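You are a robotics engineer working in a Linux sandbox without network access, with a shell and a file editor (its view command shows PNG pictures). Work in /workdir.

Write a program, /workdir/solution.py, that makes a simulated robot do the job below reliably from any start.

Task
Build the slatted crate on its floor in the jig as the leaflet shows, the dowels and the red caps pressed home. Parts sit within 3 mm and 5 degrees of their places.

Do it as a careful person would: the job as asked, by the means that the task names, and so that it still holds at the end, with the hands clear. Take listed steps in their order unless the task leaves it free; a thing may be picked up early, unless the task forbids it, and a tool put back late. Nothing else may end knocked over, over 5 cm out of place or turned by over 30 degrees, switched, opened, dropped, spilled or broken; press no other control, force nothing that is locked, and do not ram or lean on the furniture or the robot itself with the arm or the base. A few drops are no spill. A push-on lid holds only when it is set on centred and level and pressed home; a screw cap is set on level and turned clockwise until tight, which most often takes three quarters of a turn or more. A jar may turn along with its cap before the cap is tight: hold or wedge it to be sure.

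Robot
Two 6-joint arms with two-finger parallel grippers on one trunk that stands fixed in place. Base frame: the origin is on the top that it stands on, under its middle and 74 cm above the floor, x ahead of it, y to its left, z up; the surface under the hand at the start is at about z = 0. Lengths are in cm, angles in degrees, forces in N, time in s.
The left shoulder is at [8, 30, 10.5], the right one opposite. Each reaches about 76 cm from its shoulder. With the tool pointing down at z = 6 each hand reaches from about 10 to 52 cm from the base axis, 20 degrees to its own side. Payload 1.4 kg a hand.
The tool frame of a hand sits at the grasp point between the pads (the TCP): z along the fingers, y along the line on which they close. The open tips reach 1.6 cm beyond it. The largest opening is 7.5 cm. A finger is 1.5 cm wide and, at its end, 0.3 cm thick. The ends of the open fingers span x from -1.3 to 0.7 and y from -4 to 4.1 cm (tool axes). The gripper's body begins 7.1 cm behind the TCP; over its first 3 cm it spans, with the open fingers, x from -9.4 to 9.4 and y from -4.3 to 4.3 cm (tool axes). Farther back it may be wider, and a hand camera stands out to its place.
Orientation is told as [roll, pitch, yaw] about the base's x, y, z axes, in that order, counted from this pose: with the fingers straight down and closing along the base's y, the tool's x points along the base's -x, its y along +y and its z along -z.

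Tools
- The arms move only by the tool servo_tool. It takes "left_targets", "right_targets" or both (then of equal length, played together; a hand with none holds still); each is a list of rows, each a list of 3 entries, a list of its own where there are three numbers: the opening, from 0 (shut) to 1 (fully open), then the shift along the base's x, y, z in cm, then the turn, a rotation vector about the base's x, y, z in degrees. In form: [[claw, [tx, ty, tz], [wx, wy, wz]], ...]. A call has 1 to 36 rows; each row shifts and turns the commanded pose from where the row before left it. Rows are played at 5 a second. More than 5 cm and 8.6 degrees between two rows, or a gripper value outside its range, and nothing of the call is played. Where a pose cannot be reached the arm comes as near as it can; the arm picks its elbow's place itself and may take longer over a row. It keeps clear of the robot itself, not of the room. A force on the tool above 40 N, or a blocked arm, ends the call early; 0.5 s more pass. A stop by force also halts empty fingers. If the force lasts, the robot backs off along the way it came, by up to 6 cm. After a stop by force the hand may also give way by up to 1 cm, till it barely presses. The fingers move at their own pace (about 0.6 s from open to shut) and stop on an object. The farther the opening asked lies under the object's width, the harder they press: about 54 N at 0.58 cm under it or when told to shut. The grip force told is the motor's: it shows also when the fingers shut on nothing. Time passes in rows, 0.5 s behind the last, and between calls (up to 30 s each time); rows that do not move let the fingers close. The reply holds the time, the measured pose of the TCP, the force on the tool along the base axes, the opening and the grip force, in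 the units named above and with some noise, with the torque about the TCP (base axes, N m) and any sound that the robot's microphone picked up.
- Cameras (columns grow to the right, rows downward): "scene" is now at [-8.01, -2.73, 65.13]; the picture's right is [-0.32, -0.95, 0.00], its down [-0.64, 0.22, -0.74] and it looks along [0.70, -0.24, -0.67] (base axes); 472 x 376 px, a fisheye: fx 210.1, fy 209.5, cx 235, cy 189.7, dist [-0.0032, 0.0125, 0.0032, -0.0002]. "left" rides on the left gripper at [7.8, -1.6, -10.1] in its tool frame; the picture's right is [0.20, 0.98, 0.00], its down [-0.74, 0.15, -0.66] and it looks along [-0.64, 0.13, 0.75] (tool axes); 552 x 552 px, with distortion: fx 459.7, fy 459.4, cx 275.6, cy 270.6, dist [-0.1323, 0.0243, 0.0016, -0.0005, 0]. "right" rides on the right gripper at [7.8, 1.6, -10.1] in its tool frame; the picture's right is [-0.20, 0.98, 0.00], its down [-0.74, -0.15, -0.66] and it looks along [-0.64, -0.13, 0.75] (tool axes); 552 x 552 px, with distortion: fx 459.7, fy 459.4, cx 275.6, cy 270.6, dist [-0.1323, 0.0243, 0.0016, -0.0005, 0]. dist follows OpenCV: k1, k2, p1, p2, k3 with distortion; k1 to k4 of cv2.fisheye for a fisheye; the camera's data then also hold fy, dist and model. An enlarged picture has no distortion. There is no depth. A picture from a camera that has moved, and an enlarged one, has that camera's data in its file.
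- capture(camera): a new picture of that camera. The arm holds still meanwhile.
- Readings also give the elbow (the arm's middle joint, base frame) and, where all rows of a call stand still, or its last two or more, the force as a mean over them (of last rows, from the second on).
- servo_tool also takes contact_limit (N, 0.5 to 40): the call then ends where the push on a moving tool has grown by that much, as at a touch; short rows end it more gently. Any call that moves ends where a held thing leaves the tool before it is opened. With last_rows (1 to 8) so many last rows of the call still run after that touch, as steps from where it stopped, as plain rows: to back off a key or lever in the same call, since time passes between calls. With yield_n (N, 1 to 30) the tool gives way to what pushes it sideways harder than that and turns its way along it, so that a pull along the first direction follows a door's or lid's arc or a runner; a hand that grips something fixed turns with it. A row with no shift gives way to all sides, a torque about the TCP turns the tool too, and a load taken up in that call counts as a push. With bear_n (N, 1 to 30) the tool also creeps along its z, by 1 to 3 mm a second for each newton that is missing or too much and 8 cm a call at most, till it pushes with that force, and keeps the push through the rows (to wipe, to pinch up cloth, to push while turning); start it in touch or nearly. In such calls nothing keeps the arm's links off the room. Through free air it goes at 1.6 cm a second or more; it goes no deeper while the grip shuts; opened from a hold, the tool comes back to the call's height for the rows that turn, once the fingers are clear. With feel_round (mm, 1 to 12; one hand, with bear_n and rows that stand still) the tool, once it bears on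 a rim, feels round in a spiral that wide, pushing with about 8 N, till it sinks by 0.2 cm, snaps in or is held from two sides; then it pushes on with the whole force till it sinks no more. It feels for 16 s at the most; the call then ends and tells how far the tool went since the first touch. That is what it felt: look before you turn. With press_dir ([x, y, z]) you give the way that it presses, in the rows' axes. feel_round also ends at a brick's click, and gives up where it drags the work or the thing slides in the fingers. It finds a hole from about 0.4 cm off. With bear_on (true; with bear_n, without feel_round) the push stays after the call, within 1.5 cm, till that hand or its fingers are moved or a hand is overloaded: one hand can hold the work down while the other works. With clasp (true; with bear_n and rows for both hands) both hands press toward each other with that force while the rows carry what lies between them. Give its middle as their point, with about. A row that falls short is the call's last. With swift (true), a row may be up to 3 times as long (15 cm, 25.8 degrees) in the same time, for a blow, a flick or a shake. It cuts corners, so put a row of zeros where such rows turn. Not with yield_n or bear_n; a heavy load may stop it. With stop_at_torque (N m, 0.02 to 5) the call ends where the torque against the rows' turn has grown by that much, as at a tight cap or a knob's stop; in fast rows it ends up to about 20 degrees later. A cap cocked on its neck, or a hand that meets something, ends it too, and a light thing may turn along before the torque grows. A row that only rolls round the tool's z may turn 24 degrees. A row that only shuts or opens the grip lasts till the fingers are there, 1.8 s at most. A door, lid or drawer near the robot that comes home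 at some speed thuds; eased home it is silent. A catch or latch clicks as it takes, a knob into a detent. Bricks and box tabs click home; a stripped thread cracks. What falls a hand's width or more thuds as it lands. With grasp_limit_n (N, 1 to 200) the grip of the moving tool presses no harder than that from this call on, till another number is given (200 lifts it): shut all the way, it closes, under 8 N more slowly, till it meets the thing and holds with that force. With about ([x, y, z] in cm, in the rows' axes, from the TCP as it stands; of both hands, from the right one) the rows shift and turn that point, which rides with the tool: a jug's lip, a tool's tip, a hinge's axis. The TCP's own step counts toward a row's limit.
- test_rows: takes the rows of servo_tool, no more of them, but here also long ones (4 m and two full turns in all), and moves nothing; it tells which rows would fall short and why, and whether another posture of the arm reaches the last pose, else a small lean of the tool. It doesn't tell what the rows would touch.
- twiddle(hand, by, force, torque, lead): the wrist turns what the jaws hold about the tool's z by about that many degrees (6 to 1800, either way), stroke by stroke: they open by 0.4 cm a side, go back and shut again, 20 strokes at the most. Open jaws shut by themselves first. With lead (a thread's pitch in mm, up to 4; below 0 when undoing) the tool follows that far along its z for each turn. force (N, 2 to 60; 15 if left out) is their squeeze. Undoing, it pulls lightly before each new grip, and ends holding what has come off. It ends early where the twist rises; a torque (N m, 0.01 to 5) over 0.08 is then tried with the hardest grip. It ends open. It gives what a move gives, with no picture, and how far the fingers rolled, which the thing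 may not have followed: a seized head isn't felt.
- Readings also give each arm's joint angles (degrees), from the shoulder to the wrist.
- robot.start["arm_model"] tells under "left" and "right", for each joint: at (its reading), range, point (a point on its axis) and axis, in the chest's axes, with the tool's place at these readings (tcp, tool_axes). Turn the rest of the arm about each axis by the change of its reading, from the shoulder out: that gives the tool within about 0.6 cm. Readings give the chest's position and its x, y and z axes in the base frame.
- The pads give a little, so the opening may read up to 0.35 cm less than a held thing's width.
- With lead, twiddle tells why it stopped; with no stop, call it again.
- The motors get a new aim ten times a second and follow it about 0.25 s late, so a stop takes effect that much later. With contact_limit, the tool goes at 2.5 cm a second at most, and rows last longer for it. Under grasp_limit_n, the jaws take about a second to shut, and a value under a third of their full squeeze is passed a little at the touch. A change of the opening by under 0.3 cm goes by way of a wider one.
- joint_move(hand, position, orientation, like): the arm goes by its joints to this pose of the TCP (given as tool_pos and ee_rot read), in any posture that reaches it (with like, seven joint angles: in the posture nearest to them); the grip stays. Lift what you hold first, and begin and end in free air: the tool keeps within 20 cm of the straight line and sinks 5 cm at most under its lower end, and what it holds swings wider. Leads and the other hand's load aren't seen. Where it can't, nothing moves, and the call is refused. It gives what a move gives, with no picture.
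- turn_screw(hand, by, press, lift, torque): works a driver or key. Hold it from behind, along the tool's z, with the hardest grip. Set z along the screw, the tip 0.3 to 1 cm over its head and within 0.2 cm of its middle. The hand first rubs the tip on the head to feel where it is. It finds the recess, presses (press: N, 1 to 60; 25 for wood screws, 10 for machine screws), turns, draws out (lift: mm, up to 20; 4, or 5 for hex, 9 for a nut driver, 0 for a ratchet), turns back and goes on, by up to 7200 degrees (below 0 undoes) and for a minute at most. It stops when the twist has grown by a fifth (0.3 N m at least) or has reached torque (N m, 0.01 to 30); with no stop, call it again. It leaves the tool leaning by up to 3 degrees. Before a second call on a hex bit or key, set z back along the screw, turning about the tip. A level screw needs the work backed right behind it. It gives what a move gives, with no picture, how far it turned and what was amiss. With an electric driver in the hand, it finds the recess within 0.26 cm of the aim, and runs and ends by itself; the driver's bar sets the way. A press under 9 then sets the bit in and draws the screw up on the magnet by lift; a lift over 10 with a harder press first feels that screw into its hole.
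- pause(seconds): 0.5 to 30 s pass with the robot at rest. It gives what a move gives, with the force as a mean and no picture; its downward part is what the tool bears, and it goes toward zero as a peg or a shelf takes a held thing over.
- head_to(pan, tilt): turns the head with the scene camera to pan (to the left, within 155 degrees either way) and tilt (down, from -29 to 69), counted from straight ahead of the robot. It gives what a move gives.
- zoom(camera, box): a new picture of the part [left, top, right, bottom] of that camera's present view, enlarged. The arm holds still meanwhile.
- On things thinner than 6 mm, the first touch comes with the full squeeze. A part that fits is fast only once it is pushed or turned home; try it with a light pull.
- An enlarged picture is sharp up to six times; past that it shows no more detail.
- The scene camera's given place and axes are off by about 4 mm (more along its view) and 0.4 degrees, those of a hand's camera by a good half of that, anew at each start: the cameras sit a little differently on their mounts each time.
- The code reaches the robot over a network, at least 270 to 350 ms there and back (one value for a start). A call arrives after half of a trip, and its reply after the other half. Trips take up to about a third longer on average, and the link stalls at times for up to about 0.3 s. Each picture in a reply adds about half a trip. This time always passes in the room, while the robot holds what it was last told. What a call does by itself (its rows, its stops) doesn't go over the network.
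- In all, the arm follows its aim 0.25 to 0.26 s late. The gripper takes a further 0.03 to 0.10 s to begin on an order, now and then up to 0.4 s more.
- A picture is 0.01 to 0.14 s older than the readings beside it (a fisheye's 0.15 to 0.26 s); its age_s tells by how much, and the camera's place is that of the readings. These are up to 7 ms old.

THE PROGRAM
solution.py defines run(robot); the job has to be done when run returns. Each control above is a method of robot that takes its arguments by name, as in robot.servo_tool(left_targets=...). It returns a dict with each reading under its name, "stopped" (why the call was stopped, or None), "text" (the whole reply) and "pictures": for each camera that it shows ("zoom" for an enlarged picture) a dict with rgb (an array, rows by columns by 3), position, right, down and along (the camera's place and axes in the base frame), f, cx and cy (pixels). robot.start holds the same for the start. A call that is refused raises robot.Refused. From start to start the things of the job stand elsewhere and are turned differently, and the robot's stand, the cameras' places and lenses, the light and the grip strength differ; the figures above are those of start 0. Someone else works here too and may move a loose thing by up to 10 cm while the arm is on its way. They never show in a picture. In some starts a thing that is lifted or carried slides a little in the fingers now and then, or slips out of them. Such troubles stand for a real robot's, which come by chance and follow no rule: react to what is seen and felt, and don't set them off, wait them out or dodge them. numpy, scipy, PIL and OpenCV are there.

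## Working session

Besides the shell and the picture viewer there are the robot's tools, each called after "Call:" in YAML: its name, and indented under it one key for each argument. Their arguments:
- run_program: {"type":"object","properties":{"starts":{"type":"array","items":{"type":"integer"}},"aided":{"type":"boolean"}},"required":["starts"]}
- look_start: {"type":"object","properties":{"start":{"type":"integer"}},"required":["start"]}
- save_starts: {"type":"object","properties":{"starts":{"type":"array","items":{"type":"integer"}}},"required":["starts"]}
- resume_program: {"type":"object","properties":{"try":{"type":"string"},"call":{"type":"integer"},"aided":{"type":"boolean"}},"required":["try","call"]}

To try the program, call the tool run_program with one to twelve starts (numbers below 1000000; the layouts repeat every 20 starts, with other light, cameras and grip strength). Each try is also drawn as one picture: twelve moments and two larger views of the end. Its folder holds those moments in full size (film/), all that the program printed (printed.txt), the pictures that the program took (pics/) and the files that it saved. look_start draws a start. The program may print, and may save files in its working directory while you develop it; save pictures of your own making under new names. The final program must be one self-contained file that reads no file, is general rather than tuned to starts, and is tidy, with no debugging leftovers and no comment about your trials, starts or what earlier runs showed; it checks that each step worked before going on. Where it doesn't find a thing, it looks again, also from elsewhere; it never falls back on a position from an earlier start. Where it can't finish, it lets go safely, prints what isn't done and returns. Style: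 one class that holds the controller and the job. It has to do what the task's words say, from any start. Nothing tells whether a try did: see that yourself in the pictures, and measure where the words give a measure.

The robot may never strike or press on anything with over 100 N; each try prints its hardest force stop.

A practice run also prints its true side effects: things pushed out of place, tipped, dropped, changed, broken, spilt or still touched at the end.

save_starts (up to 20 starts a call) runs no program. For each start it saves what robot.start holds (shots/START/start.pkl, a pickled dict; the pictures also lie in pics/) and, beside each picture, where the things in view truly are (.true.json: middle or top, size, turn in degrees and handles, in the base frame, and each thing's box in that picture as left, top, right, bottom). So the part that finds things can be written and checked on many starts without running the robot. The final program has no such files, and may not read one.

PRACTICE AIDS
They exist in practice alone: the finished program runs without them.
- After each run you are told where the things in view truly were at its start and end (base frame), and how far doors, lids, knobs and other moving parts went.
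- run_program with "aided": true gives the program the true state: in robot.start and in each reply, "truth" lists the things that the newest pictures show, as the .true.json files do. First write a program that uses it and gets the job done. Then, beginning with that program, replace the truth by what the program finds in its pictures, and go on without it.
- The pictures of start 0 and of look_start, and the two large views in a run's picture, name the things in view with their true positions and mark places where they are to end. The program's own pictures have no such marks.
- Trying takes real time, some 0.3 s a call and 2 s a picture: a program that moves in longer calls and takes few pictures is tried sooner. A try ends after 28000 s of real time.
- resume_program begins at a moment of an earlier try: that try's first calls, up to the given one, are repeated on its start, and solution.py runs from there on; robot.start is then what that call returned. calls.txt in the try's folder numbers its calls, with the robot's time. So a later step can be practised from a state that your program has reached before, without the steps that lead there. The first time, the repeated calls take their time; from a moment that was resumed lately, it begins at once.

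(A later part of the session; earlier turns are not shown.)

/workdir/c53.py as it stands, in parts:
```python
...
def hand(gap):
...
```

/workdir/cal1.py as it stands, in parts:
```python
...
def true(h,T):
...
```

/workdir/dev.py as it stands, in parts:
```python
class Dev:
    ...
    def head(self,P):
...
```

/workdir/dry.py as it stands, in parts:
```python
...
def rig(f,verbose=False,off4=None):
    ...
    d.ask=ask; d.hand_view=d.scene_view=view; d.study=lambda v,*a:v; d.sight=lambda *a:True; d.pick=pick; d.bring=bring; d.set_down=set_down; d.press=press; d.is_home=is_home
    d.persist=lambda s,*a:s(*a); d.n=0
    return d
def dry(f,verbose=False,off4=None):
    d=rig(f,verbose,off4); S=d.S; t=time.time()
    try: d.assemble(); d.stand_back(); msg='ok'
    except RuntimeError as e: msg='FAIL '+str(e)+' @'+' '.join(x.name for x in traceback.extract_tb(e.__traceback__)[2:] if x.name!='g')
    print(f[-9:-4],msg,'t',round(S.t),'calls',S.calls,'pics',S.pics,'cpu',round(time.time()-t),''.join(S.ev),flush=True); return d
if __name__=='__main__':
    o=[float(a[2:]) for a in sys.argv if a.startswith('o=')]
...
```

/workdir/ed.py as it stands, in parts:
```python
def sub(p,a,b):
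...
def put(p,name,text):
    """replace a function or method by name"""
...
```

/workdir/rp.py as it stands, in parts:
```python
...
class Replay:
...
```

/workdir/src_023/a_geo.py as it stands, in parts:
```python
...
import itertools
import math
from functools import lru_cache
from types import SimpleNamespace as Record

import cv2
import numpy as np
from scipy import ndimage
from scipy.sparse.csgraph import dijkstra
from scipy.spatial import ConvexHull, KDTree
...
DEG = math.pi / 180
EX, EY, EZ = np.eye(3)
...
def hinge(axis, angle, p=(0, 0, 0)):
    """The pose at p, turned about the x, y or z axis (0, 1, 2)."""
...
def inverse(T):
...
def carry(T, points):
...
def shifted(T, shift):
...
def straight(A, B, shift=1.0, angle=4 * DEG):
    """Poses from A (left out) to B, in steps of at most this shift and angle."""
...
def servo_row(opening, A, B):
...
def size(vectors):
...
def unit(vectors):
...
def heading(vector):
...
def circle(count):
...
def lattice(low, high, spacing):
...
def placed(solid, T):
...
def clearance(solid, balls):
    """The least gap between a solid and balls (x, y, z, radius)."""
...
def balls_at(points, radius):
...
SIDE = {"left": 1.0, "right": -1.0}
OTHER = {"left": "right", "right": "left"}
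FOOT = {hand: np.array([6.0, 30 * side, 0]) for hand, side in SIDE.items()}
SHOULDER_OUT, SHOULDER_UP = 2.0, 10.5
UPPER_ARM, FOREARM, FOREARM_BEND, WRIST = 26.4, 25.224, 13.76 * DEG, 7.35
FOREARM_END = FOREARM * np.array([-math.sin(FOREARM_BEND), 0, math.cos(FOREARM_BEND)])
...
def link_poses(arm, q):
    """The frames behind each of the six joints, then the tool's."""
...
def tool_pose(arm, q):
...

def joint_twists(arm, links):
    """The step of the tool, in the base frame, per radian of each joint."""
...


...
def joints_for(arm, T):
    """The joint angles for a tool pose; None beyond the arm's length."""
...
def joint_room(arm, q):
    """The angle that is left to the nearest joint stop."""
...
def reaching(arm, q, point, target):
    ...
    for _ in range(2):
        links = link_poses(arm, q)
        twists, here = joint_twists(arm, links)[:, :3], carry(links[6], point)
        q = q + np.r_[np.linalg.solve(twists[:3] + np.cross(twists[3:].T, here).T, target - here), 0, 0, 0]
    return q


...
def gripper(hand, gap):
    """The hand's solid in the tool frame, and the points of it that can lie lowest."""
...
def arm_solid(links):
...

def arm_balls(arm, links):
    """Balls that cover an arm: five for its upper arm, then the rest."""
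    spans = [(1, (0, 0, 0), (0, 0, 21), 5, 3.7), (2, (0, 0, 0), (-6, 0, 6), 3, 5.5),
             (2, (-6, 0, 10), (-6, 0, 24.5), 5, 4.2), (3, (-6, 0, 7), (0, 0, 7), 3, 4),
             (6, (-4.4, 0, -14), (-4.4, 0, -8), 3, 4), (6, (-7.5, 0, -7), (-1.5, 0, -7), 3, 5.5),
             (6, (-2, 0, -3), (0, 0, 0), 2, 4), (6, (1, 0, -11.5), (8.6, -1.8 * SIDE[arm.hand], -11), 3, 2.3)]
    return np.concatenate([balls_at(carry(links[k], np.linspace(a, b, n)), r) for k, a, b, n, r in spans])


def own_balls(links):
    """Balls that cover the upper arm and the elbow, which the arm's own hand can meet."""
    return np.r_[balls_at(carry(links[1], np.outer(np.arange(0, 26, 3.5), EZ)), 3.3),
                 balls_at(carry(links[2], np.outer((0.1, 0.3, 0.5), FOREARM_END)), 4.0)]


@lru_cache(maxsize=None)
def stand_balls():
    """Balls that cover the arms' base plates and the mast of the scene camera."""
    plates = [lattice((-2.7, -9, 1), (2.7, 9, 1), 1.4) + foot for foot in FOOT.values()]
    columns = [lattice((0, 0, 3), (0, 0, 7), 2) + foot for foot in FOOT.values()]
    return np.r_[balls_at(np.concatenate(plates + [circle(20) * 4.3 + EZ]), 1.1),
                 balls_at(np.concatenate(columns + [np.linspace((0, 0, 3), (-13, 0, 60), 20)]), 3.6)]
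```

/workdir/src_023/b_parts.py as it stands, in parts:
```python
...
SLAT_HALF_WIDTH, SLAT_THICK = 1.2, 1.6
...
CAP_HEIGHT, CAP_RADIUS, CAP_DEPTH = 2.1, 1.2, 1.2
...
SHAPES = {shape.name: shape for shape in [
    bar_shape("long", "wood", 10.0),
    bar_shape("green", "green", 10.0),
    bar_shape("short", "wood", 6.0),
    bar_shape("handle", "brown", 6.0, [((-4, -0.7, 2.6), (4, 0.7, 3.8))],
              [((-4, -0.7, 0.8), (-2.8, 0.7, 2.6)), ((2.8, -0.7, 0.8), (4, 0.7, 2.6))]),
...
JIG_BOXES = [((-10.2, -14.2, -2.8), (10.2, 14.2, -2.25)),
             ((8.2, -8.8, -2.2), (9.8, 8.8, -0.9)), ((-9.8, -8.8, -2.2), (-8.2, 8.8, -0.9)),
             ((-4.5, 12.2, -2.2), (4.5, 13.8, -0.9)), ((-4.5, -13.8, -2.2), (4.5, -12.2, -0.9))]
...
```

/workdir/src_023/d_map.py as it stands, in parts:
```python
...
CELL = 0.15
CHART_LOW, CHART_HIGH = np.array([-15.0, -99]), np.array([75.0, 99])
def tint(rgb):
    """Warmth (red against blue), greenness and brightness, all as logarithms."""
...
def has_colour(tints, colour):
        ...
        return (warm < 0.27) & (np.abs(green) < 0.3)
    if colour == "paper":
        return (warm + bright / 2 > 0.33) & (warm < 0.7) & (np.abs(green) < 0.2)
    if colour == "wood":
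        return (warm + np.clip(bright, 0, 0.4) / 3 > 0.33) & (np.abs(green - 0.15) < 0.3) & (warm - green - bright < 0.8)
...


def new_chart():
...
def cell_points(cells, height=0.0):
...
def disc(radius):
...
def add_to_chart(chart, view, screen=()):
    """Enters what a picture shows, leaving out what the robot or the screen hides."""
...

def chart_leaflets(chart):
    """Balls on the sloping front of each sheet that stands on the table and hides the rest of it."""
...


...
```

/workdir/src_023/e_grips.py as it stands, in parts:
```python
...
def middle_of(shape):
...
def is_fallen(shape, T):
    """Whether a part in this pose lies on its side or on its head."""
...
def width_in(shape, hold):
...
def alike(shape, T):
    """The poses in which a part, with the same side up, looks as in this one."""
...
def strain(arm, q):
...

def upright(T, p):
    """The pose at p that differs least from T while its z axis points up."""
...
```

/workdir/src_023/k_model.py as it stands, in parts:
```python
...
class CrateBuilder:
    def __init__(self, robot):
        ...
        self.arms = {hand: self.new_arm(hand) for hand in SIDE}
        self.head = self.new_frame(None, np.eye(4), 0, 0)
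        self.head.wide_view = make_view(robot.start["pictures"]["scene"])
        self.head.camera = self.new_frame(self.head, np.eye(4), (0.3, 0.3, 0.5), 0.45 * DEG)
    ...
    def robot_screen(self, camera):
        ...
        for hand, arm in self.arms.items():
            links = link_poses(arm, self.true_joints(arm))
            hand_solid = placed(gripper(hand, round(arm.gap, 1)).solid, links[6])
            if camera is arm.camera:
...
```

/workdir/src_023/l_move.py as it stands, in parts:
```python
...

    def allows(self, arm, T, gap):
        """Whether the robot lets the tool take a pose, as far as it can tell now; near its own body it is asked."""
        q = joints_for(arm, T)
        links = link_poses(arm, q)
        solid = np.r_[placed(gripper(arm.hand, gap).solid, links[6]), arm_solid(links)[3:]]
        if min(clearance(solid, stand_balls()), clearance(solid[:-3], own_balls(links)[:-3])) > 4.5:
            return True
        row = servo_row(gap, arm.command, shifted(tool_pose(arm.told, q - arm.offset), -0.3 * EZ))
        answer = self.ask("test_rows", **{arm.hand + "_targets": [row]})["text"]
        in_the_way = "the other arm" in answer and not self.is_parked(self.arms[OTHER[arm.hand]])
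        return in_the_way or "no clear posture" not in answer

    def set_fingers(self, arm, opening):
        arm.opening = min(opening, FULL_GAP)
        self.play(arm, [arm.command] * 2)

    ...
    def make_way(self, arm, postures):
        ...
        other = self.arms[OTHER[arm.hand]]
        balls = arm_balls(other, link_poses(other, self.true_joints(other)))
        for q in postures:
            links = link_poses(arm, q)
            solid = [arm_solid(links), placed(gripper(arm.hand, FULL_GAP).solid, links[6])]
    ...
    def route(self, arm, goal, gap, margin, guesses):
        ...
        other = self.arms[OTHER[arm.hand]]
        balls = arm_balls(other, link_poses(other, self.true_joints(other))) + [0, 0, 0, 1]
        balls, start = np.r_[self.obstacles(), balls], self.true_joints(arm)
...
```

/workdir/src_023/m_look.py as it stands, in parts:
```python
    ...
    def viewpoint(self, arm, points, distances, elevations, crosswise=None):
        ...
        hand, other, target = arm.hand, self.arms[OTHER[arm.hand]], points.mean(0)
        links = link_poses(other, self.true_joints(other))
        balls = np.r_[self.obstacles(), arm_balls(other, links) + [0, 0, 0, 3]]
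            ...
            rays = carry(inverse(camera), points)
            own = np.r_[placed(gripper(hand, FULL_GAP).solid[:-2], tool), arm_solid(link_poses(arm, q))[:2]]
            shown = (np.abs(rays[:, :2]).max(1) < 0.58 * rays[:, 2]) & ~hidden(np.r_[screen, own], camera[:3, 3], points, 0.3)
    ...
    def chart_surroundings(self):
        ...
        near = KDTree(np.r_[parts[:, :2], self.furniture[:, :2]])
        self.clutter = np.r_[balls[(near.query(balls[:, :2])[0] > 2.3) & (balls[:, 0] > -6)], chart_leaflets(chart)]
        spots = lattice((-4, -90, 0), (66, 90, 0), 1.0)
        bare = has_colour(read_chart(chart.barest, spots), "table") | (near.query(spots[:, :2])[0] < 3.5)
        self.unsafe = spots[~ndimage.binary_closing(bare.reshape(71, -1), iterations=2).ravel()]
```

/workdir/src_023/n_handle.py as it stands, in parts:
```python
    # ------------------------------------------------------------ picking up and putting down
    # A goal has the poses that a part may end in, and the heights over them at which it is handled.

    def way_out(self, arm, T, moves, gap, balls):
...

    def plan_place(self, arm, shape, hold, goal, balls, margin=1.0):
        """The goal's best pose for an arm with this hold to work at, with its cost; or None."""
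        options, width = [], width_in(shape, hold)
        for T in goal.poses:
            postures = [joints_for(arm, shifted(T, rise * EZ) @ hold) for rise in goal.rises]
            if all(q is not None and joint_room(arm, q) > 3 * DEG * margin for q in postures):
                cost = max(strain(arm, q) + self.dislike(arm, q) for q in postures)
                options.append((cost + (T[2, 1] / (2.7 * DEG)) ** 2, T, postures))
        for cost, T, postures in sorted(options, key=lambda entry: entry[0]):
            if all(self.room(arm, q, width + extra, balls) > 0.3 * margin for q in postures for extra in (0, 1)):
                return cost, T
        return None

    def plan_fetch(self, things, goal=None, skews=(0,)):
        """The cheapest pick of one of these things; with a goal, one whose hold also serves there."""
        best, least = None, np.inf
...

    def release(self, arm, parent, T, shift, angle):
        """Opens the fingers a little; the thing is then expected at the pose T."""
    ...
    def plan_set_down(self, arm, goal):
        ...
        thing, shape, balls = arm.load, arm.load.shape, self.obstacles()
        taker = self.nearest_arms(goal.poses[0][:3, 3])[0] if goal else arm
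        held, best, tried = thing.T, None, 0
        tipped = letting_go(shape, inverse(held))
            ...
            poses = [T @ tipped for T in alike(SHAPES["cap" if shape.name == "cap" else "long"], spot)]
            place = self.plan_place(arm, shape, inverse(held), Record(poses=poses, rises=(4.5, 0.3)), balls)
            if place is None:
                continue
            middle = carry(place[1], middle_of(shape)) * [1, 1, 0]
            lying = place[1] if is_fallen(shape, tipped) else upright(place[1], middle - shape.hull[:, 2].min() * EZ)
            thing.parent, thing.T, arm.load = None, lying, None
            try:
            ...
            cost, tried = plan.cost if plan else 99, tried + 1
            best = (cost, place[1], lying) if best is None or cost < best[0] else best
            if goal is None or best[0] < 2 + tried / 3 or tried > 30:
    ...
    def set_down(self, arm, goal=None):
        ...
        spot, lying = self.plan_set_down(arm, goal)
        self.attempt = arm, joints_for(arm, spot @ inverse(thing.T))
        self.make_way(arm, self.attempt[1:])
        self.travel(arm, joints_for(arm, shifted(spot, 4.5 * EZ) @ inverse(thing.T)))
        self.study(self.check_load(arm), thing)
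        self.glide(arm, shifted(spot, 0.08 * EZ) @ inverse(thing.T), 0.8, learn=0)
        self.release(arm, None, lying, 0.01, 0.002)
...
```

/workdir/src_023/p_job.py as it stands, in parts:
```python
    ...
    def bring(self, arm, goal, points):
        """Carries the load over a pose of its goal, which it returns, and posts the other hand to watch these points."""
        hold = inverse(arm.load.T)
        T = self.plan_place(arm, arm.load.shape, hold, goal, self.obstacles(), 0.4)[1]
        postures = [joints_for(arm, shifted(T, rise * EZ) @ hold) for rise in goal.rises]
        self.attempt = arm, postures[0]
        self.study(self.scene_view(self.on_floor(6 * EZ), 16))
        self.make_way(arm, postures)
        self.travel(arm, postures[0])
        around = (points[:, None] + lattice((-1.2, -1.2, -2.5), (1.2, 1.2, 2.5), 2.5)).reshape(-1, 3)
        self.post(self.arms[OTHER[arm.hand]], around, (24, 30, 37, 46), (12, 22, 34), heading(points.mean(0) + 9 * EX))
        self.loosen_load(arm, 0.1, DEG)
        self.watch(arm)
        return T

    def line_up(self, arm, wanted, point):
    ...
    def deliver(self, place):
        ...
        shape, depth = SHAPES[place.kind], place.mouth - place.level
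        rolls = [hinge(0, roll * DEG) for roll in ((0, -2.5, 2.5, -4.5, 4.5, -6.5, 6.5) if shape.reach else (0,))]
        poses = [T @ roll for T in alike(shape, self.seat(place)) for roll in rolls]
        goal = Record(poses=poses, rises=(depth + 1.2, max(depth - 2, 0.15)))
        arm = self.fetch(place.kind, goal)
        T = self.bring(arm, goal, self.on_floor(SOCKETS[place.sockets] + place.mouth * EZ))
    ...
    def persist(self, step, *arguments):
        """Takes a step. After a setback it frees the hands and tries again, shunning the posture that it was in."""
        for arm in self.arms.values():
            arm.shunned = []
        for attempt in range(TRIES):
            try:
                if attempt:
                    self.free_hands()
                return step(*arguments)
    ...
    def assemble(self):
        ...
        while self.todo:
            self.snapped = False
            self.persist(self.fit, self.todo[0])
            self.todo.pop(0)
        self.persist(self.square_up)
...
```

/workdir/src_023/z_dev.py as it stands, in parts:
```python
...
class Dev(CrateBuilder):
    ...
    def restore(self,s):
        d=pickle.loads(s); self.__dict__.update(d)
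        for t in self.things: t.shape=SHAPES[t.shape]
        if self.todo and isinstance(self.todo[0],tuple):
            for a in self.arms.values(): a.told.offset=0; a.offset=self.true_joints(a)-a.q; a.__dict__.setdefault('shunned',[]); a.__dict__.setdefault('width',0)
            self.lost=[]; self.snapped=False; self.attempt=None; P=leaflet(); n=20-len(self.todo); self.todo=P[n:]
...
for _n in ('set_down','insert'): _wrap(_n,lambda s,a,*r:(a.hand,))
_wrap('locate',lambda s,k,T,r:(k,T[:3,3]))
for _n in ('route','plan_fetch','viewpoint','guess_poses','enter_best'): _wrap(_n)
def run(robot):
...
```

```bash
cd /workdir && cat lib2.py | head -30; cat > c58.py <<'E'
# replay surveys and keep the surroundings charts
from rp import *
import sys
class Got(BaseException): pass
def grab(name):
    r=Replay(name); d=Dev(r,io.StringIO()); d.checkpoint=lambda:None
    def cs():
        d.add_fixture(d.floor.T, JIG_BOXES); chart=new_chart()
        for view in sorted(d.album,key=lambda view:view.camera is d.head.camera): add_to_chart(chart,view,[d.solids(0.3)])
        pickle.dump((chart.tint.astype(np.float16),chart.barest.astype(np.float16),d.floor.T),open(f'v/ch_{name}.pkl','wb')); raise Got
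    d.chart_surroundings=cs
    try: d.build()
    except (End,Got) as e: print(name,repr(e),flush=True)
for n in sys.argv[1:]: grab(n)
E
ls runs | tail -40 | tr '\n' ' '; (timeout 550 python c58.py 022_start303 022_start304 022_start305 022_start306 022_start308 022_start309 > o1.txt 2>&1 &  timeout 550 python c58.py 022_start311 022_start313 022_start314 022_start315 022_start318 022_start319 > o2.txt 2>&1; wait); cat o1.txt o2.txt
```

```text
import os
os.environ['OMP_NUM_THREADS']='1'; os.environ['OPENBLAS_NUM_THREADS']='1'
from tools import *
import time
open('/workdir/all.py','w').write(''.join(open(_f).read() for _f in sorted(glob.glob('/workdir/src/[a-w]_*.py'))))
exec(compile(open('/workdir/all.py').read(),'/workdir/all.py','exec'))
from scipy.optimize import least_squares
def draw(view,fits,k=2,gain=1.0):
    im=cv2.resize(np.clip(view.rgb*gain,0,255).astype(np.uint8),None,fx=k,fy=k,interpolation=cv2.INTER_CUBIC)
    for Y,f in fits:
        uv=(pixels(view,carry(Y@small(f.step),f.marks[:,:3]))+.5)*k-.5
        for p,h in zip(uv,f.hits): cv2.circle(im,tuple(int(round(c*8)) for c in np.clip(p,-9999,9999)),9,(0,255,0) if h>0.3 else (255,0,0),-1,cv2.LINE_AA,3)
    return im
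013_start0 013_start2 013_start6 014_start2 015_start2 016_start0 017_start0 018_start201 018_start204 018_start205 018_start206 018_start208 018_start209 018_start213 018_start214 018_start216 018_start217 018_start218 018_start219 019_start0 019_start1 019_start2 020_start14 021_start301 021_start317 022_start303 022_start304 022_start305 022_start306 022_start308 022_start309 022_start311 022_start313 022_start314 022_start315 022_start318 022_start319 023_start303 023_start309 023_start314 022_start303 Got()
022_start304 Got()
022_start305 Got()
022_start306 Got()
022_start308 Got()
022_start309 Got()
022_start311 Got()
022_start313 Got()
022_start314 Got()
022_start315 Got()
022_start318 Got()
022_start319 Got()
```

```bash
cd /workdir && cat > c59.py <<'E'
from rp import *
ims=[];N=[]
for f in sorted(glob.glob('v/ch_022*.pkl')):
    t,b,F=pickle.load(open(f,'rb')); t=t.astype(np.float32); b=b.astype(np.float32)
    im=np.full(t.shape[:2]+(3,),230,np.uint8); im[np.isnan(t[...,0])]=0
    im[has_colour(b,'table')]=(120,200,255); im[has_colour(t,'table')]=(70,90,160); im[has_colour(t,'table')&has_colour(t,'paper')]=(255,160,0)
    for dx in (18.5,38.4):
        x=int((F[0,3]+dx-CHART_LOW[0])/CELL); im[x-1:x+1]=(255,0,0)
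    ims.append(im[::-1,::-1][:330]); N.append(f[-7:-4])
out=np.vstack([np.hstack(ims[i:i+2]) for i in range(0,12,2)]); Image.fromarray(cv2.resize(out,None,fx=.55,fy=.55,interpolation=cv2.INTER_AREA)).save('v/a.png'); print(N)
E
python c59.py
```

```text
['303', '304', '305', '306', '308', '309', '311', '313', '314', '315', '318', '319']
```

View /workdir/v/a.png

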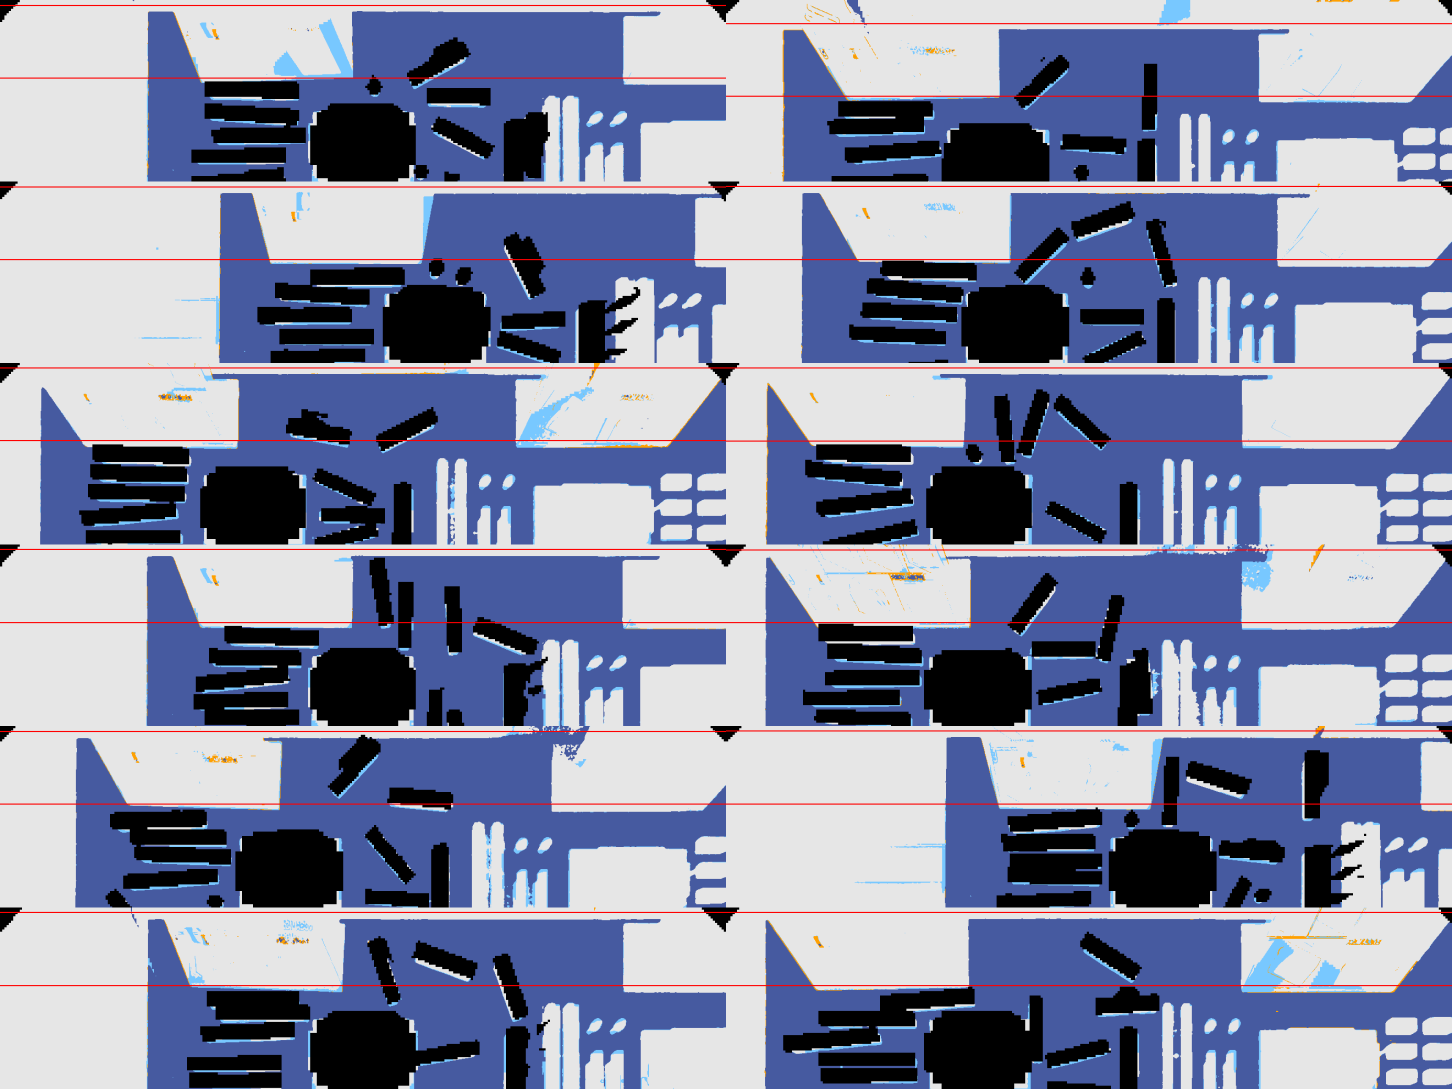

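```bash
cd /workdir && cat > /tmp/e1.py <<'E'
import sys; sys.path.insert(0,'/workdir')
from ed import *
# ---- physical links
sub('a_','''def joint_twists(arm, links):''','''def body_poses(arm, q):
    """Where the links are in the room: the foot is bolted down, and its fitted place only explains the readings."""
    links = link_poses(arm, q)
    bolted = joints_for(arm.told, links[6])
    return links if bolted is None else link_poses(arm.told, bolted)


def joint_twists(arm, links):''')
put('a_','arm_balls','''def arm_balls(arm, links):
    """Balls that cover an arm from its shoulder to its hand."""
    spans = [(0, (1.2, -1.3, -0.3), (1.2, 1.3, -0.3), 2, 4), (1, (0, 0, 0), (0, 0, 21), 5, 3.7),
             (2, (0, 0, 0), (-6, 0, 6), 3, 5.5), (2, (-6, 0, 10), (-6, 0, 24.5), 5, 4.2),
             (3, (-6, 0, 7), (0, 0, 7), 3, 4), (6, (-4.4, 0, -14), (-4.4, 0, -8), 3, 4),
             (6, (-7.5, 0, -7), (-1.5, 0, -7), 3, 5.5), (6, (-2, 0, -3), (0, 0, 0), 2, 4),
             (6, (1, 0, -11.5), (8.6, -1.8 * SIDE[arm.hand], -11), 3, 2.3)]
    return np.concatenate([balls_at(carry(links[k], np.linspace(a, b, n)), r) for k, a, b, n, r in spans])
''')
put('a_','own_balls','''def own_balls(links):
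    """Balls that cover the shoulder, the upper arm and, the last three, the elbow: what a hand can meet."""
    return np.r_[balls_at(carry(links[0], [(1.2, -1.3, -0.3), (1.2, 1.3, -0.3)]), 4.0),
                 balls_at(carry(links[1], np.outer(np.arange(0, 26, 3.5), EZ)), 3.3),
                 balls_at(carry(links[2], np.outer((0.1, 0.3, 0.5), FOREARM_END)), 4.0)]


def off_plates(points):
    """How far points on the table are from the plates under the arms' feet."""
    return np.min([size((np.abs(points - foot)[..., :2] - PLATE_HALF).clip(0)) for foot in FOOT.values()], 0)


def elbow_room(points):
    """How far points on the table are outside the zone round the arms' feet in which no hand can grip."""
    return np.min([off_plates(points) - 3.2] + [size(points - foot) - 11.6 for foot in FOOT.values()], 0)
''')
sub('a_','''SHOULDER_OUT, SHOULDER_UP = 2.0, 10.5
''','''PLATE_HALF = np.array([3.6, 10.0])
SHOULDER_OUT, SHOULDER_UP = 2.0, 10.5
''')
sub('k_','''            links = link_poses(arm, self.true_joints(arm))
            hand_solid''','''            links = body_poses(arm, self.true_joints(arm))
            hand_solid''')
sub('k_','''        self.head = self.new_frame(None, np.eye(4), 0, 0)
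''','''        self.parked_balls = {hand: own_balls(link_poses(arm.told, PARKED)) for hand, arm in self.arms.items()}
        self.head = self.new_frame(None, np.eye(4), 0, 0)
''')
put('l_','allows','''    def allows(self, arm, T, gap):
        """Whether the robot lets the tool take a pose with a little to spare; near its own body it is asked."""
        links = body_poses(arm, joints_for(arm, T))
        solid = np.r_[placed(gripper(arm.hand, gap).solid, links[6]), arm_solid(links)[3:]]
        if min(clearance(solid, stand_balls()), clearance(solid[:-3], own_balls(links)[:-3])) > 4.5:
            return True
        inward = min(((foot - T[:3, 3]) * [1, 1, 0] for foot in FOOT.values()), key=size)
        q = joints_for(arm, shifted(T, 0.7 * unit(inward) - 0.3 * EZ))
        if q is None:
            return False
        row = servo_row(gap, arm.command, tool_pose(arm.told, q - arm.offset))
        answer = self.ask("test_rows", **{arm.hand + "_targets": [row]})["text"]
        in_the_way = "the other arm" in answer and not self.is_parked(self.arms[OTHER[arm.hand]])
        return in_the_way or "no clear posture" not in answer
''')
sub('l_','''        balls = arm_balls(other, link_poses(other, self.true_joints(other)))
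        for q in postures:
            links = link_poses(arm, q)''','''        balls = arm_balls(other, body_poses(other, self.true_joints(other)))
        for q in postures:
            links = body_poses(arm, q)''')
sub('l_','''        links = link_poses(arm, q)
        tool, body, own = links[6], gripper(arm.hand, round(gap, 1)), own_balls(links)
''','''        links = body_poses(arm, q)
        tool, body = links[6], gripper(arm.hand, round(gap, 1))
        own = np.r_[own_balls(links), self.parked_balls[OTHER[arm.hand]]]
''')
sub('l_','arm_balls(other, link_poses(other, self.true_joints(other))) + [0, 0, 0, 1]','arm_balls(other, body_poses(other, self.true_joints(other))) + [0, 0, 0, 1]')
sub('m_','links = link_poses(other, self.true_joints(other))','links = body_poses(other, self.true_joints(other))')
sub('m_','arm_solid(link_poses(arm, q))[:2]','arm_solid(body_poses(arm, q))[:2]')
# ---- backdrop
put('d_','chart_leaflets','''def chart_backdrop(chart, nearest):
    """Balls on what ends the table beyond this x: leaflets that stand leaning back, and the wall behind them."""
    other = ~np.isnan(chart.tint[..., 0]) & ~has_colour(chart.tint, "table")
    other = cv2.morphologyEx(other.astype(np.uint8), cv2.MORPH_CLOSE, disc(0.6))
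    first, run = round((nearest - CHART_LOW[0]) / CELL), round(4 / CELL)
    columns = np.pad(other[first:, ::13], ((0, run), (0, 0)), constant_values=1)
    ends = first + sliding_window_view(columns, run, axis=0).all(2).argmax(0)
    fronts = cell_points(np.c_[ndimage.grey_opening(ends, 5), 13 * np.arange(len(ends))]) + 2 * EX
    wall = np.percentile(fronts[:, 0], 85)
    slope = lattice((0, 0, 0), (16, 0, 24), 2.0)
    slope = slope[slope[:, 0] + slope[:, 2] / 2 < 16] @ [[1, 0, 0], [0, 1, 0], [0.5, 0, 1]]
    sheets = (fronts[:, None] + slope).reshape(-1, 3)
    return np.r_[balls_at(sheets[sheets[:, 0] < wall - 1], 1.0),
                 balls_at(lattice((wall + 2.2, -90, 0), (wall + 2.2, 90, 51), 3.0), 2.5)]
''')
sub('d_','''    if colour == "paper":
        return (warm + bright / 2 > 0.33) & (warm < 0.7) & (np.abs(green) < 0.2)
''','')
sub('a_','''import numpy as np
''','''import numpy as np
from numpy.lib.stride_tricks import sliding_window_view
''')
sub('m_','''        self.clutter = np.r_[balls[(near.query(balls[:, :2])[0] > 2.3) & (balls[:, 0] > -6)], chart_leaflets(chart)]
''','''        self.clutter = np.r_[balls[(near.query(balls[:, :2])[0] > 2.3) & (balls[:, 0] > -6)],
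                             chart_backdrop(chart, self.floor.T[0, 3] + 15)]
''')
E
python /tmp/e1.py && cat > c59.py <<'E'
from rp import *
ims=[];N=[]
for f in sorted(glob.glob('v/ch_022*.pkl')):
    t,b,F=pickle.load(open(f,'rb')); t=t.astype(np.float32); b=b.astype(np.float32)
    im=np.full(t.shape[:2]+(3,),230,np.uint8); im[np.isnan(t[...,0])]=0
    im[has_colour(t,'table')]=(70,90,160)
    B=chart_backdrop(Record(tint=t),F[0,3]+15); print(f[-7:-4],len(B),round(B[-1,0]-2.5-F[0,3],1))
    for p in B[B[:,2]==0]: cv2.circle(im,tuple(int(x) for x in ((p[:2]-CHART_LOW)/CELL)[::-1]),int(p[3]/CELL),(255,0,0),1)
    ims.append(im[::-1,::-1][:230]); N.append(f[-7:-4])
out=np.vstack([np.hstack(ims[i:i+2]) for i in range(0,12,2)]); Image.fromarray(cv2.resize(out,None,fx=.5,fy=.5,interpolation=cv2.INTER_AREA)).save('v/a.png')
E
python c59.py | tr '\n' ';'; python - <<'E'
import json,glob
for s in (3,4,13):
  th={}
  for f in glob.glob(f'/workdir/shots/{s}/pics/*true.json'):
    for t in json.load(open(f))['things']:
        if 'leaflet' in t['name'] or 'jig' in t['name']: th[t['name']]=(t.get('centre'),t.get('size'))
  print(s,th)
E
```

```text
303 5111 38.2;304 5015 38.5;305 5118 38.2;306 5233 38.3;308 5026 38.3;309 5018 38.2;311 5138 38.2;313 4978 38.3;314 5241 38.2;315 5115 38.3;318 5252 38.1;319 5029 38.2;3 {}
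4 {}
13 {}
```

View /workdir/v/a.png

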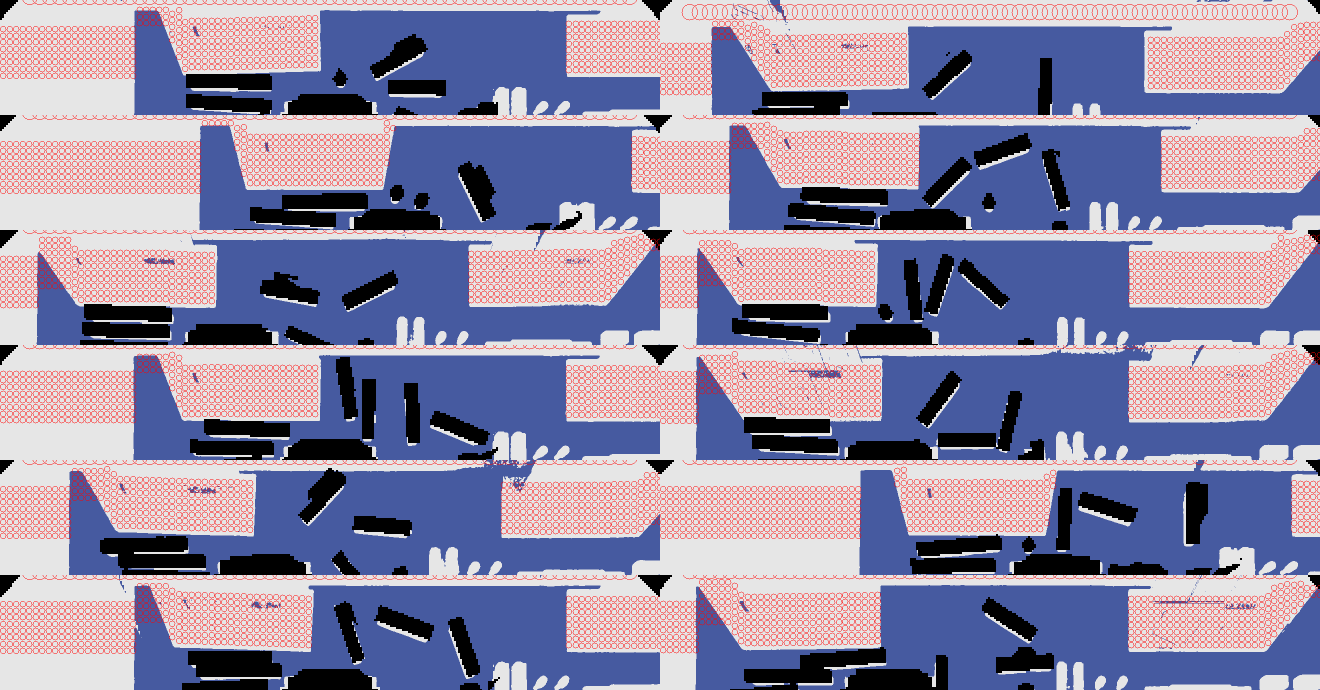

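```bash
cd /workdir && cat > /tmp/e2.py <<'E'
import sys; sys.path.insert(0,'/workdir')
from ed import *
sub('n_','''    # A goal has the poses that a part may end in, and the heights over them at which it is handled.
''','''    # A goal lists the tracks that would do for a part, each with its cost. A track is a list of the part's poses.
''')
put('n_','plan_place','''    def plan_place(self, arm, shape, hold, goal, balls, margin=1.0):
        """The goal's best track for an arm with this hold, with its cost; or None."""
        options, width = [], width_in(shape, hold)
        for cost, track in goal:
            postures = list(itertools.takewhile(lambda q: q is not None and joint_room(arm, q) > 3 * DEG * margin,
                                                (joints_for(arm, T @ hold) for T in track)))
            if len(postures) == len(track):
                cramp = max(0.0, 8 - elbow_room((track @ hold)[:, :3, 3] * [1, 1, 0]).min()) / 2
                options.append((cost + cramp + max(strain(arm, q) + self.dislike(arm, q) for q in postures),
                                track, postures))
        for cost, track, postures in sorted(options, key=lambda entry: entry[0]):
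            if all(self.room(arm, q, width + extra, balls) > 0.3 * margin for q in postures for extra in (0, 1)):
                return cost, track
        return None
''')
sub('n_','''        taker = self.nearest_arms(goal.poses[0][:3, 3])[0] if goal else arm
''','''        taker = self.nearest_arms(goal[0][1][-1][:3, 3])[0] if goal else arm
''')
sub('n_','''            place = self.plan_place(arm, shape, inverse(held), Record(poses=poses, rises=(4.5, 0.3)), balls)
            if place is None:
                continue
            middle = carry(place[1], middle_of(shape)) * [1, 1, 0]
            lying = place[1] if is_fallen(shape, tipped) else upright(place[1], middle - shape.hull[:, 2].min() * EZ)
''','''            place = self.plan_place(arm, shape, inverse(held), [(0.0, descent(T, 4.5, 0.3)) for T in poses], balls)
            if place is None:
                continue
            T = shifted(place[1][-1], -0.3 * EZ)
            middle = carry(T, middle_of(shape)) * [1, 1, 0]
            lying = T if is_fallen(shape, tipped) else upright(T, middle - shape.hull[:, 2].min() * EZ)
''')
sub('n_','best = (cost, place[1], lying) if','best = (cost, T, lying) if')
sub('e_','''def upright(T, p):''','''def descent(T, *rises):
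    """The track that comes straight down toward a pose, through these heights over it."""
    return [shifted(T, rise * EZ) for rise in rises]


def stroke(shape, start, end, side, tilt):
    """The track of a slat, one end raised, whose side pushes a cap over the table from start to end."""
    way = unit(end - start)
    T = hinge(2, heading(way) - side * math.pi / 2) @ hinge(1, -tilt)
    corner = carry(T, (-shape.reach - 2, side * SLAT_HALF_WIDTH, -SLAT_THICK / 2))
    overhang = min(2.0, 0.45 / math.tan(tilt)) * side * np.cross(EZ, way)
    T = shifted(T, overhang - CAP_RADIUS * way + 0.35 * EZ - corner)
    behind = start - 0.9 * way
    return [shifted(T, p) for p in (behind + 3 * EZ, *np.linspace(behind, end, 4), end - 1.5 * way + 2.5 * EZ)]


def upright(T, p):''')
sub('p_','''        """Carries the load over a pose of its goal, which it returns, and posts the other hand to watch these points."""
        hold = inverse(arm.load.T)
        T = self.plan_place(arm, arm.load.shape, hold, goal, self.obstacles(), 0.4)[1]
        postures = [joints_for(arm, shifted(T, rise * EZ) @ hold) for rise in goal.rises]
        self.attempt = arm, postures[0]
        self.study(self.scene_view(self.on_floor(6 * EZ), 16))
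        self.make_way(arm, postures)
        self.travel(arm, postures[0])
''','''        """Carries the load to a pose over its goal, which it returns; the other hand comes to watch these points."""
        track = self.plan_place(arm, arm.load.shape, inverse(arm.load.T), goal, self.obstacles(), 0.4)[1]
        self.study(self.scene_view(self.on_floor(6 * EZ), 16))
        self.carry_to(arm, track)
''')
sub('p_','''        self.watch(arm)
        return T
''','''        self.watch(arm)
        return track[0]
''')
sub('p_','''        rolls = [hinge(0, roll * DEG) for roll in ((0, -2.5, 2.5, -4.5, 4.5, -6.5, 6.5) if shape.reach else (0,))]
        poses = [T @ roll for T in alike(shape, self.seat(place)) for roll in rolls]
        goal = Record(poses=poses, rises=(depth + 1.2, max(depth - 2, 0.15)))
''','''        rolls = (0, -2.5, 2.5, -4.5, 4.5, -6.5, 6.5) if shape.reach else (0,)
        goal = [((roll / 2.7) ** 2, descent(T @ hinge(0, roll * DEG), depth + 1.2, max(depth - 2, 0.15)))
                for T in alike(shape, self.seat(place)) for roll in rolls]
''')
sub('n_','''        self.attempt = arm, joints_for(arm, spot @ inverse(thing.T))
        self.make_way(arm, self.attempt[1:])
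        self.travel(arm, joints_for(arm, shifted(spot, 4.5 * EZ) @ inverse(thing.T)))
        self.study(self.check_load(arm), thing)
''','''        self.carry_to(arm, descent(spot, 4.5, 0.3))
        self.study(self.check_load(arm), thing)
''')
sub('n_','''    def release(self, arm, parent, T, shift, angle):''','''    def carry_to(self, arm, track):
        """Takes the load to the start of a track, with the other arm out of the way of all of it."""
        postures = [joints_for(arm, T @ inverse(arm.load.T)) for T in track]
        self.attempt = arm, postures[0]
        self.make_way(arm, postures)
        self.travel(arm, postures[0])

    def release(self, arm, parent, T, shift, angle):''')
open('/workdir/src/n_handle.py','a').write('''    def set_down_loads(self):
        for arm in self.arms.values():
            if arm.load:
                self.set_down(arm)

    def strokes(self, shape, cap):
        """The goal of a slat that is to push a cap away from an arm's foot, to where there is room to grip it."""
        start, balls, goal = self.where(cap)[:3, 3] * [1, 1, 0], self.obstacles(cap), []
        balls = balls[size(balls[:, :3] - start) < 45]
        taken = KDTree(np.r_[balls[balls[:, 2] < 8, :2], self.unsafe[:, :2]])
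        balls = balls[(off_plates(balls[:, :3]) > 0) | (balls[:, 2] > 2)]
        for way in circle(24):
            path = start + np.outer(np.arange(1, 18), way)
            room = taken.query(path[:, :2])[0]
            passable = np.logical_and.accumulate(room > min(2.2, taken.query(start[:2])[0] - 0.05))
            costs = np.arange(len(path)) / 8 + (5 - room).clip(0) + (3.5 - elbow_room(path)).clip(0)
            costs[~passable | (room < 3.2) | (elbow_room(path) < 1.2)] = np.inf
            for side, tilt in itertools.product((1, -1), (5, 10, 15, 22, 30)) if costs.min() < np.inf else ():
                track = stroke(shape, start, path[costs.argmin()], side, tilt * DEG)
                gap = min(clearance(placed(shape.solid, T), balls) for T in track[:2] + straight(track[1], track[-2]))
                if gap > 0.6:
                    cost = costs.min() + (tilt / 18) ** 2 + 2 * max(0.0, 1.5 - gap)
                    goal += [(cost, [T @ hinge(2, spin) for T in track]) for spin in (0, math.pi)]
        return sorted(goal, key=lambda entry: entry[0])[:60]

    def plan_rake(self):
        """A cap that lies too close to an arm's foot, the strokes that free it, and the pick of a slat for them."""
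        for cap, kind in itertools.product(self.loose("cap"), ("long", "green", "short")):
            if elbow_room(self.where(cap)[:3, 3] * [1, 1, 0]) < 0 and self.loose(kind):
                goal = self.strokes(SHAPES[kind], cap)
                plan = goal and self.plan_fetch(self.loose(kind), goal)
                if plan:
                    return cap, goal, plan
        return None

    def rake(self, cap, goal, plan):
        """Pushes a cap with the side of a slat, lays the slat down, and sees where the cap has got to."""
        arm = self.pick(plan)
        slat, start = arm.load, self.where(cap)
        place = self.plan_place(arm, slat.shape, inverse(slat.T), goal, self.obstacles(), 0.4)
        if place is None:
            raise RuntimeError(f"the {slat.shape.label} is held badly for pushing a cap")
        track = place[1]
        self.say("  rake", place[0], start[:3, 3], track[1][:3, 3], track[-2][:3, 3], track[1][:3, 0] * 10)  #DEV
        self.carry_to(arm, track)
        self.loosen_load(arm, 0.1, DEG)
        self.study(self.check_load(arm), slat)
        self.study(self.scene_view(track[1][:3, 3], 18))
        cap.missed = LOST
        for T in (track[1], track[-2], track[-1]):
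            self.glide(arm, T @ inverse(slat.T), 0.5)
        push = (track[-2] - track[1])[:3, 3]
        self.attach(cap, None, shifted(start, push - 0.9 * unit(push)), 0.01, 0.002)
        self.loosen_lying(cap, 0.8, 0.0)
        self.set_down(arm)
        if self.post(arm, cap.T[:3, 3] + lattice((-2, -2, 1), (2, 2, 1), 2), (18, 24, 32), (45, 60, 75)):
            self.study(self.hand_view(arm))

    def rake_out(self):
        """Gets the caps away from the arms' feet while there is a slat to do it with."""
        for _ in range(6):
            self.set_down_loads()
            self.find_lost(self.todo[-1])
            work = self.plan_rake()
            if work is None:
                return
            self.rake(*work)

''')
sub('p_','''            self.snapped = False
            self.persist(self.fit, self.todo[0])
''','''            with suppress(*SETBACKS):
                self.persist(self.rake_out)
            self.snapped = False
            self.persist(self.fit, self.todo[0])
''')
sub('p_','''        for arm in self.arms.values():
            if arm.load:
                self.set_down(arm)
        for arm in self.arms.values():
            self.park(arm)
''','''        self.set_down_loads()
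        for arm in self.arms.values():
            self.park(arm)
''')
sub('a_','''import math
''','''import math
from contextlib import suppress
''')
sub('z_','''        for t in self.things: t.shape=SHAPES[t.shape]
''','''        for t in self.things: t.shape=SHAPES[t.shape]
        self.parked_balls={hand:own_balls(link_poses(arm.told,PARKED)) for hand,arm in self.arms.items()}
''')
sub('z_','''_wrap('locate',''','''_wrap('rake',lambda s,c,g,p:(len(g),'t',s.reading['time_s']),True)
_wrap('locate',''')
sub('z_',"('route','plan_fetch',","('route','plan_rake','plan_fetch',")
E
python /tmp/e2.py; tail -c 300 src/m_look.py; python - <<'E'
s=open('/workdir/dry.py').read()
s=s.replace("d.persist=lambda s,*a:s(*a); d.n=0","""d.persist=lambda s,*a:s(*a); d.n=0
    rk=d.rake
    def rake(cap,g,p):
        S.ev.append(' RAKE[')
        try: rk(cap,g,p)
        except Exception as e: S.ev.append(repr(e)); traceback.print_exc(); raise KeyboardInterrupt
        cap.missed=0; S.ev.append(']')
    d.rake=rake""")
open('/workdir/dry.py','w').write(s)
E
cat > c60.py <<'E'
from dry import *
ims=[]
for k in sys.argv[1:]:
    d=rig(f'v/st_{k}.pkl'); t=time.time(); C=[c for c in d.loose('cap') if elbow_room(c.T[:3,3]*[1,1,0])<0]
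    if not C: continue
    d.out=io.StringIO(); d.rake_out()
    print(k,len(C),'left',sum(elbow_room(c.T[:3,3]*[1,1,0])<0 for c in C),'cpu',round(time.time()-t),''.join(d.S.ev)); print(''.join(l for l in d.out.getvalue().splitlines(True) if 'rake' in l and 'slow' not in l and 't ' not in l or 'pick' in l),end='',flush=True)
E
(timeout 550 python c60.py 0 1 2 3 4 5 6 7 8 > o1.txt 2>&1 &  timeout 550 python c60.py 9 10 11 12 13 14 15 16 17 18 19 > o2.txt 2>&1; wait); cat o1.txt o2.txt
```

```text
ckdrop(chart, self.floor.T[0, 3] + 15)]
        spots = lattice((-4, -90, 0), (66, 90, 0), 1.0)
        bare = has_colour(read_chart(chart.barest, spots), "table") | (near.query(spots[:, :2])[0] < 3.5)
        self.unsafe = spots[~ndimage.binary_closing(bare.reshape(71, -1), iterations=2).ravel()]

1 1 left 0 cpu 4 ??? RAKE[ Ll3???>]
0 pick left long [13.  50.7  0.8] cost 2.8 gap 4.4 at [-1.8  0.   1.2] pitch/roll [10. -0.] q [-67.  -3. 131.  43.  88. -21.]
0   rake 2.36783705033265 [11.8 20.8  0. ] [13.8 10.8  4.2] [23.2 16.2  4.2] [-4.8  8.4 -2.6]
3 1 left 0 cpu 8  RAKE[ Ll5>]
0 pick left long [32.5 33.8  0.8] cost 4.9 gap 4.4 at [2.3 0.  1.3] pitch/roll [15.  0.] q [ -3.   6. 122.  51. 105.  87.]
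0   rake 3.878839067201926 [  4.9 -17.8   0. ] [ 14.  -13.2   3.2] [10.6 -9.8  3.2] [7.  7.  1.7]
4 2 left 2 cpu 0 
6 1 left 0 cpu 4  RAKE[ Ll5>]
0 pick left long [13.5 50.8  0.8] cost 4.6 gap 4.4 at [-1.9  0.   1.2] pitch/roll [ 3. -0.] q [-73.   4. 124.  49.  91.  12.]
0   rake 3.867855255274 [15.7 33.3  0. ] [20.2 42.4  3.2] [25.8 36.8  3.2] [-7.  -7.  -1.7]
8 2 left 0 cpu 8  RAKE[ Ll3>] RAKE[ Ll4>]
0 pick left long [15.3 60.6  0.8] cost 3.4 gap 4.4 at [-1.8 -0.   1.2] pitch/roll [10. -0.] q [-70.  18. 107.  46.  87. -25.]
0   rake 2.876003224627523 [10.8 18.9  0. ] [20.  14.4  5.6] [13.7  8.1  5.6] [-6.6  6.6 -3.7]
0 pick left long [15.  63.   0.8] cost 3.8 gap 4.4 at [-1.9  0.   1.2] pitch/roll [ 3. -0.] q [-74.  29.  91.  57.  91.  -6.]
0   rake 3.0585864676159025 [15.8 29.4  0. ] [24.4 35.1  4.2] [26.9 25.6  4.2] [-9.3 -2.5 -2.6]
9 1 left 0 cpu 1  RAKE[ Ll8>]
0 pick left long [19.6 57.8  0.8] cost 7.7 gap 4.4 at [-2.3  0.   1.3] pitch/roll [-15.   0.] q [-71.  38.  83.  74.  86.  20.]
0   rake 5.985447795723433 [13.9 28.1  0. ] [20.7 20.4  5.6] [28.1 33.3  5.6] [-8.   4.6 -3.7]
12 2 left 0 cpu 9  RAKE[ Ll4>]? RAKE[ Rl4>]
0 pick left long [32.1 18.9  0.8] cost 3.6 gap 4.4 at [-4.3 -0.   1.3] pitch/roll [15. -0.] q [ 15.   5. 124.  48.  76. -72.]
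0   rake 1.675277694107271 [ 15.5 -23.5   0. ] [ 12.2 -13.8   3.2] [ 17.1 -13.8   3.2] [-0.  -9.8 -1.7]
0 pick right long [9.7 9.7 0.8] cost 4.4 gap 4.4 at [-2.1 -0.   1.2] pitch/roll [-5. -0.] q [72. 36. 83. 63. 85. 73.]
0   rake 2.8978778598008583 [ 14.8 -36.8  -0. ] [ 24.5 -33.5   5.6] [ 24.5 -42.4   5.6] [-9.3  0.  -3.7]
14 1 left 1 cpu 0 
19 1 left 0 cpu 2  RAKE[ Ll7>]
0 pick left long [16.6 60.9  0.8] cost 6.7 gap 4.4 at [3.9 0.  1.2] pitch/roll [ 3.1 -0. ] q [-72.  31.  90.  57.  91.  -4.]
0   rake 5.041915111717871 [12.7 24.5  0. ] [12.  14.3  4.2] [20.6 16.6  4.2] [ 2.5 -9.3  2.6]
```

```bash
cd /workdir && cat > c61.py <<'E'
from dry import *
def zoomtop(d,c,R=22,k=10,extra=()):
    im=np.full((2*R*k,2*R*k,3),255,np.uint8); px=lambda p:(int((c[1]+R-p[1])*k),int((c[0]+R-p[0])*k))
    for p in d.unsafe: cv2.circle(im,px(p),3,(190,190,190),-1)
    for B,col in ((d.obstacles(),(0,120,0)),(d.furniture[d.furniture[:,2]<5],(0,0,0)),(d.clutter,(255,0,0))):
        for p in B: cv2.circle(im,px(p),max(1,int(p[3]*k)),col,1)
    for P in extra: cv2.polylines(im,[cv2.convexHull(np.array([px(p) for p in P]))],True,(0,0,255))
    return im
if __name__=='__main__':
  ims=[]
  for k in sys.argv[1:]:
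    d=rig(f'v/st_{k}.pkl'); C=[c for c in d.loose('cap') if elbow_room(c.T[:3,3]*[1,1,0])<0]; w=d.plan_rake(); E=[]
    if w:
        cap,goal,plan=w; tr=d.plan_place(plan.arm,plan.thing.shape,inverse(plan.thing.T)@plan.grasp,goal,d.obstacles(plan.thing),.4)[1]; E=[carry(T,plan.thing.shape.hull) for T in (tr[1],tr[-2])]
    ims.append(zoomtop(d,C[0].T[:3,3]+[4,0,0],extra=E))
  sheet(ims,cols=3,size=440,labels=sys.argv[1:])
E
python c61.py 4 14 9 19 8 3
```

```text
(no output)
```

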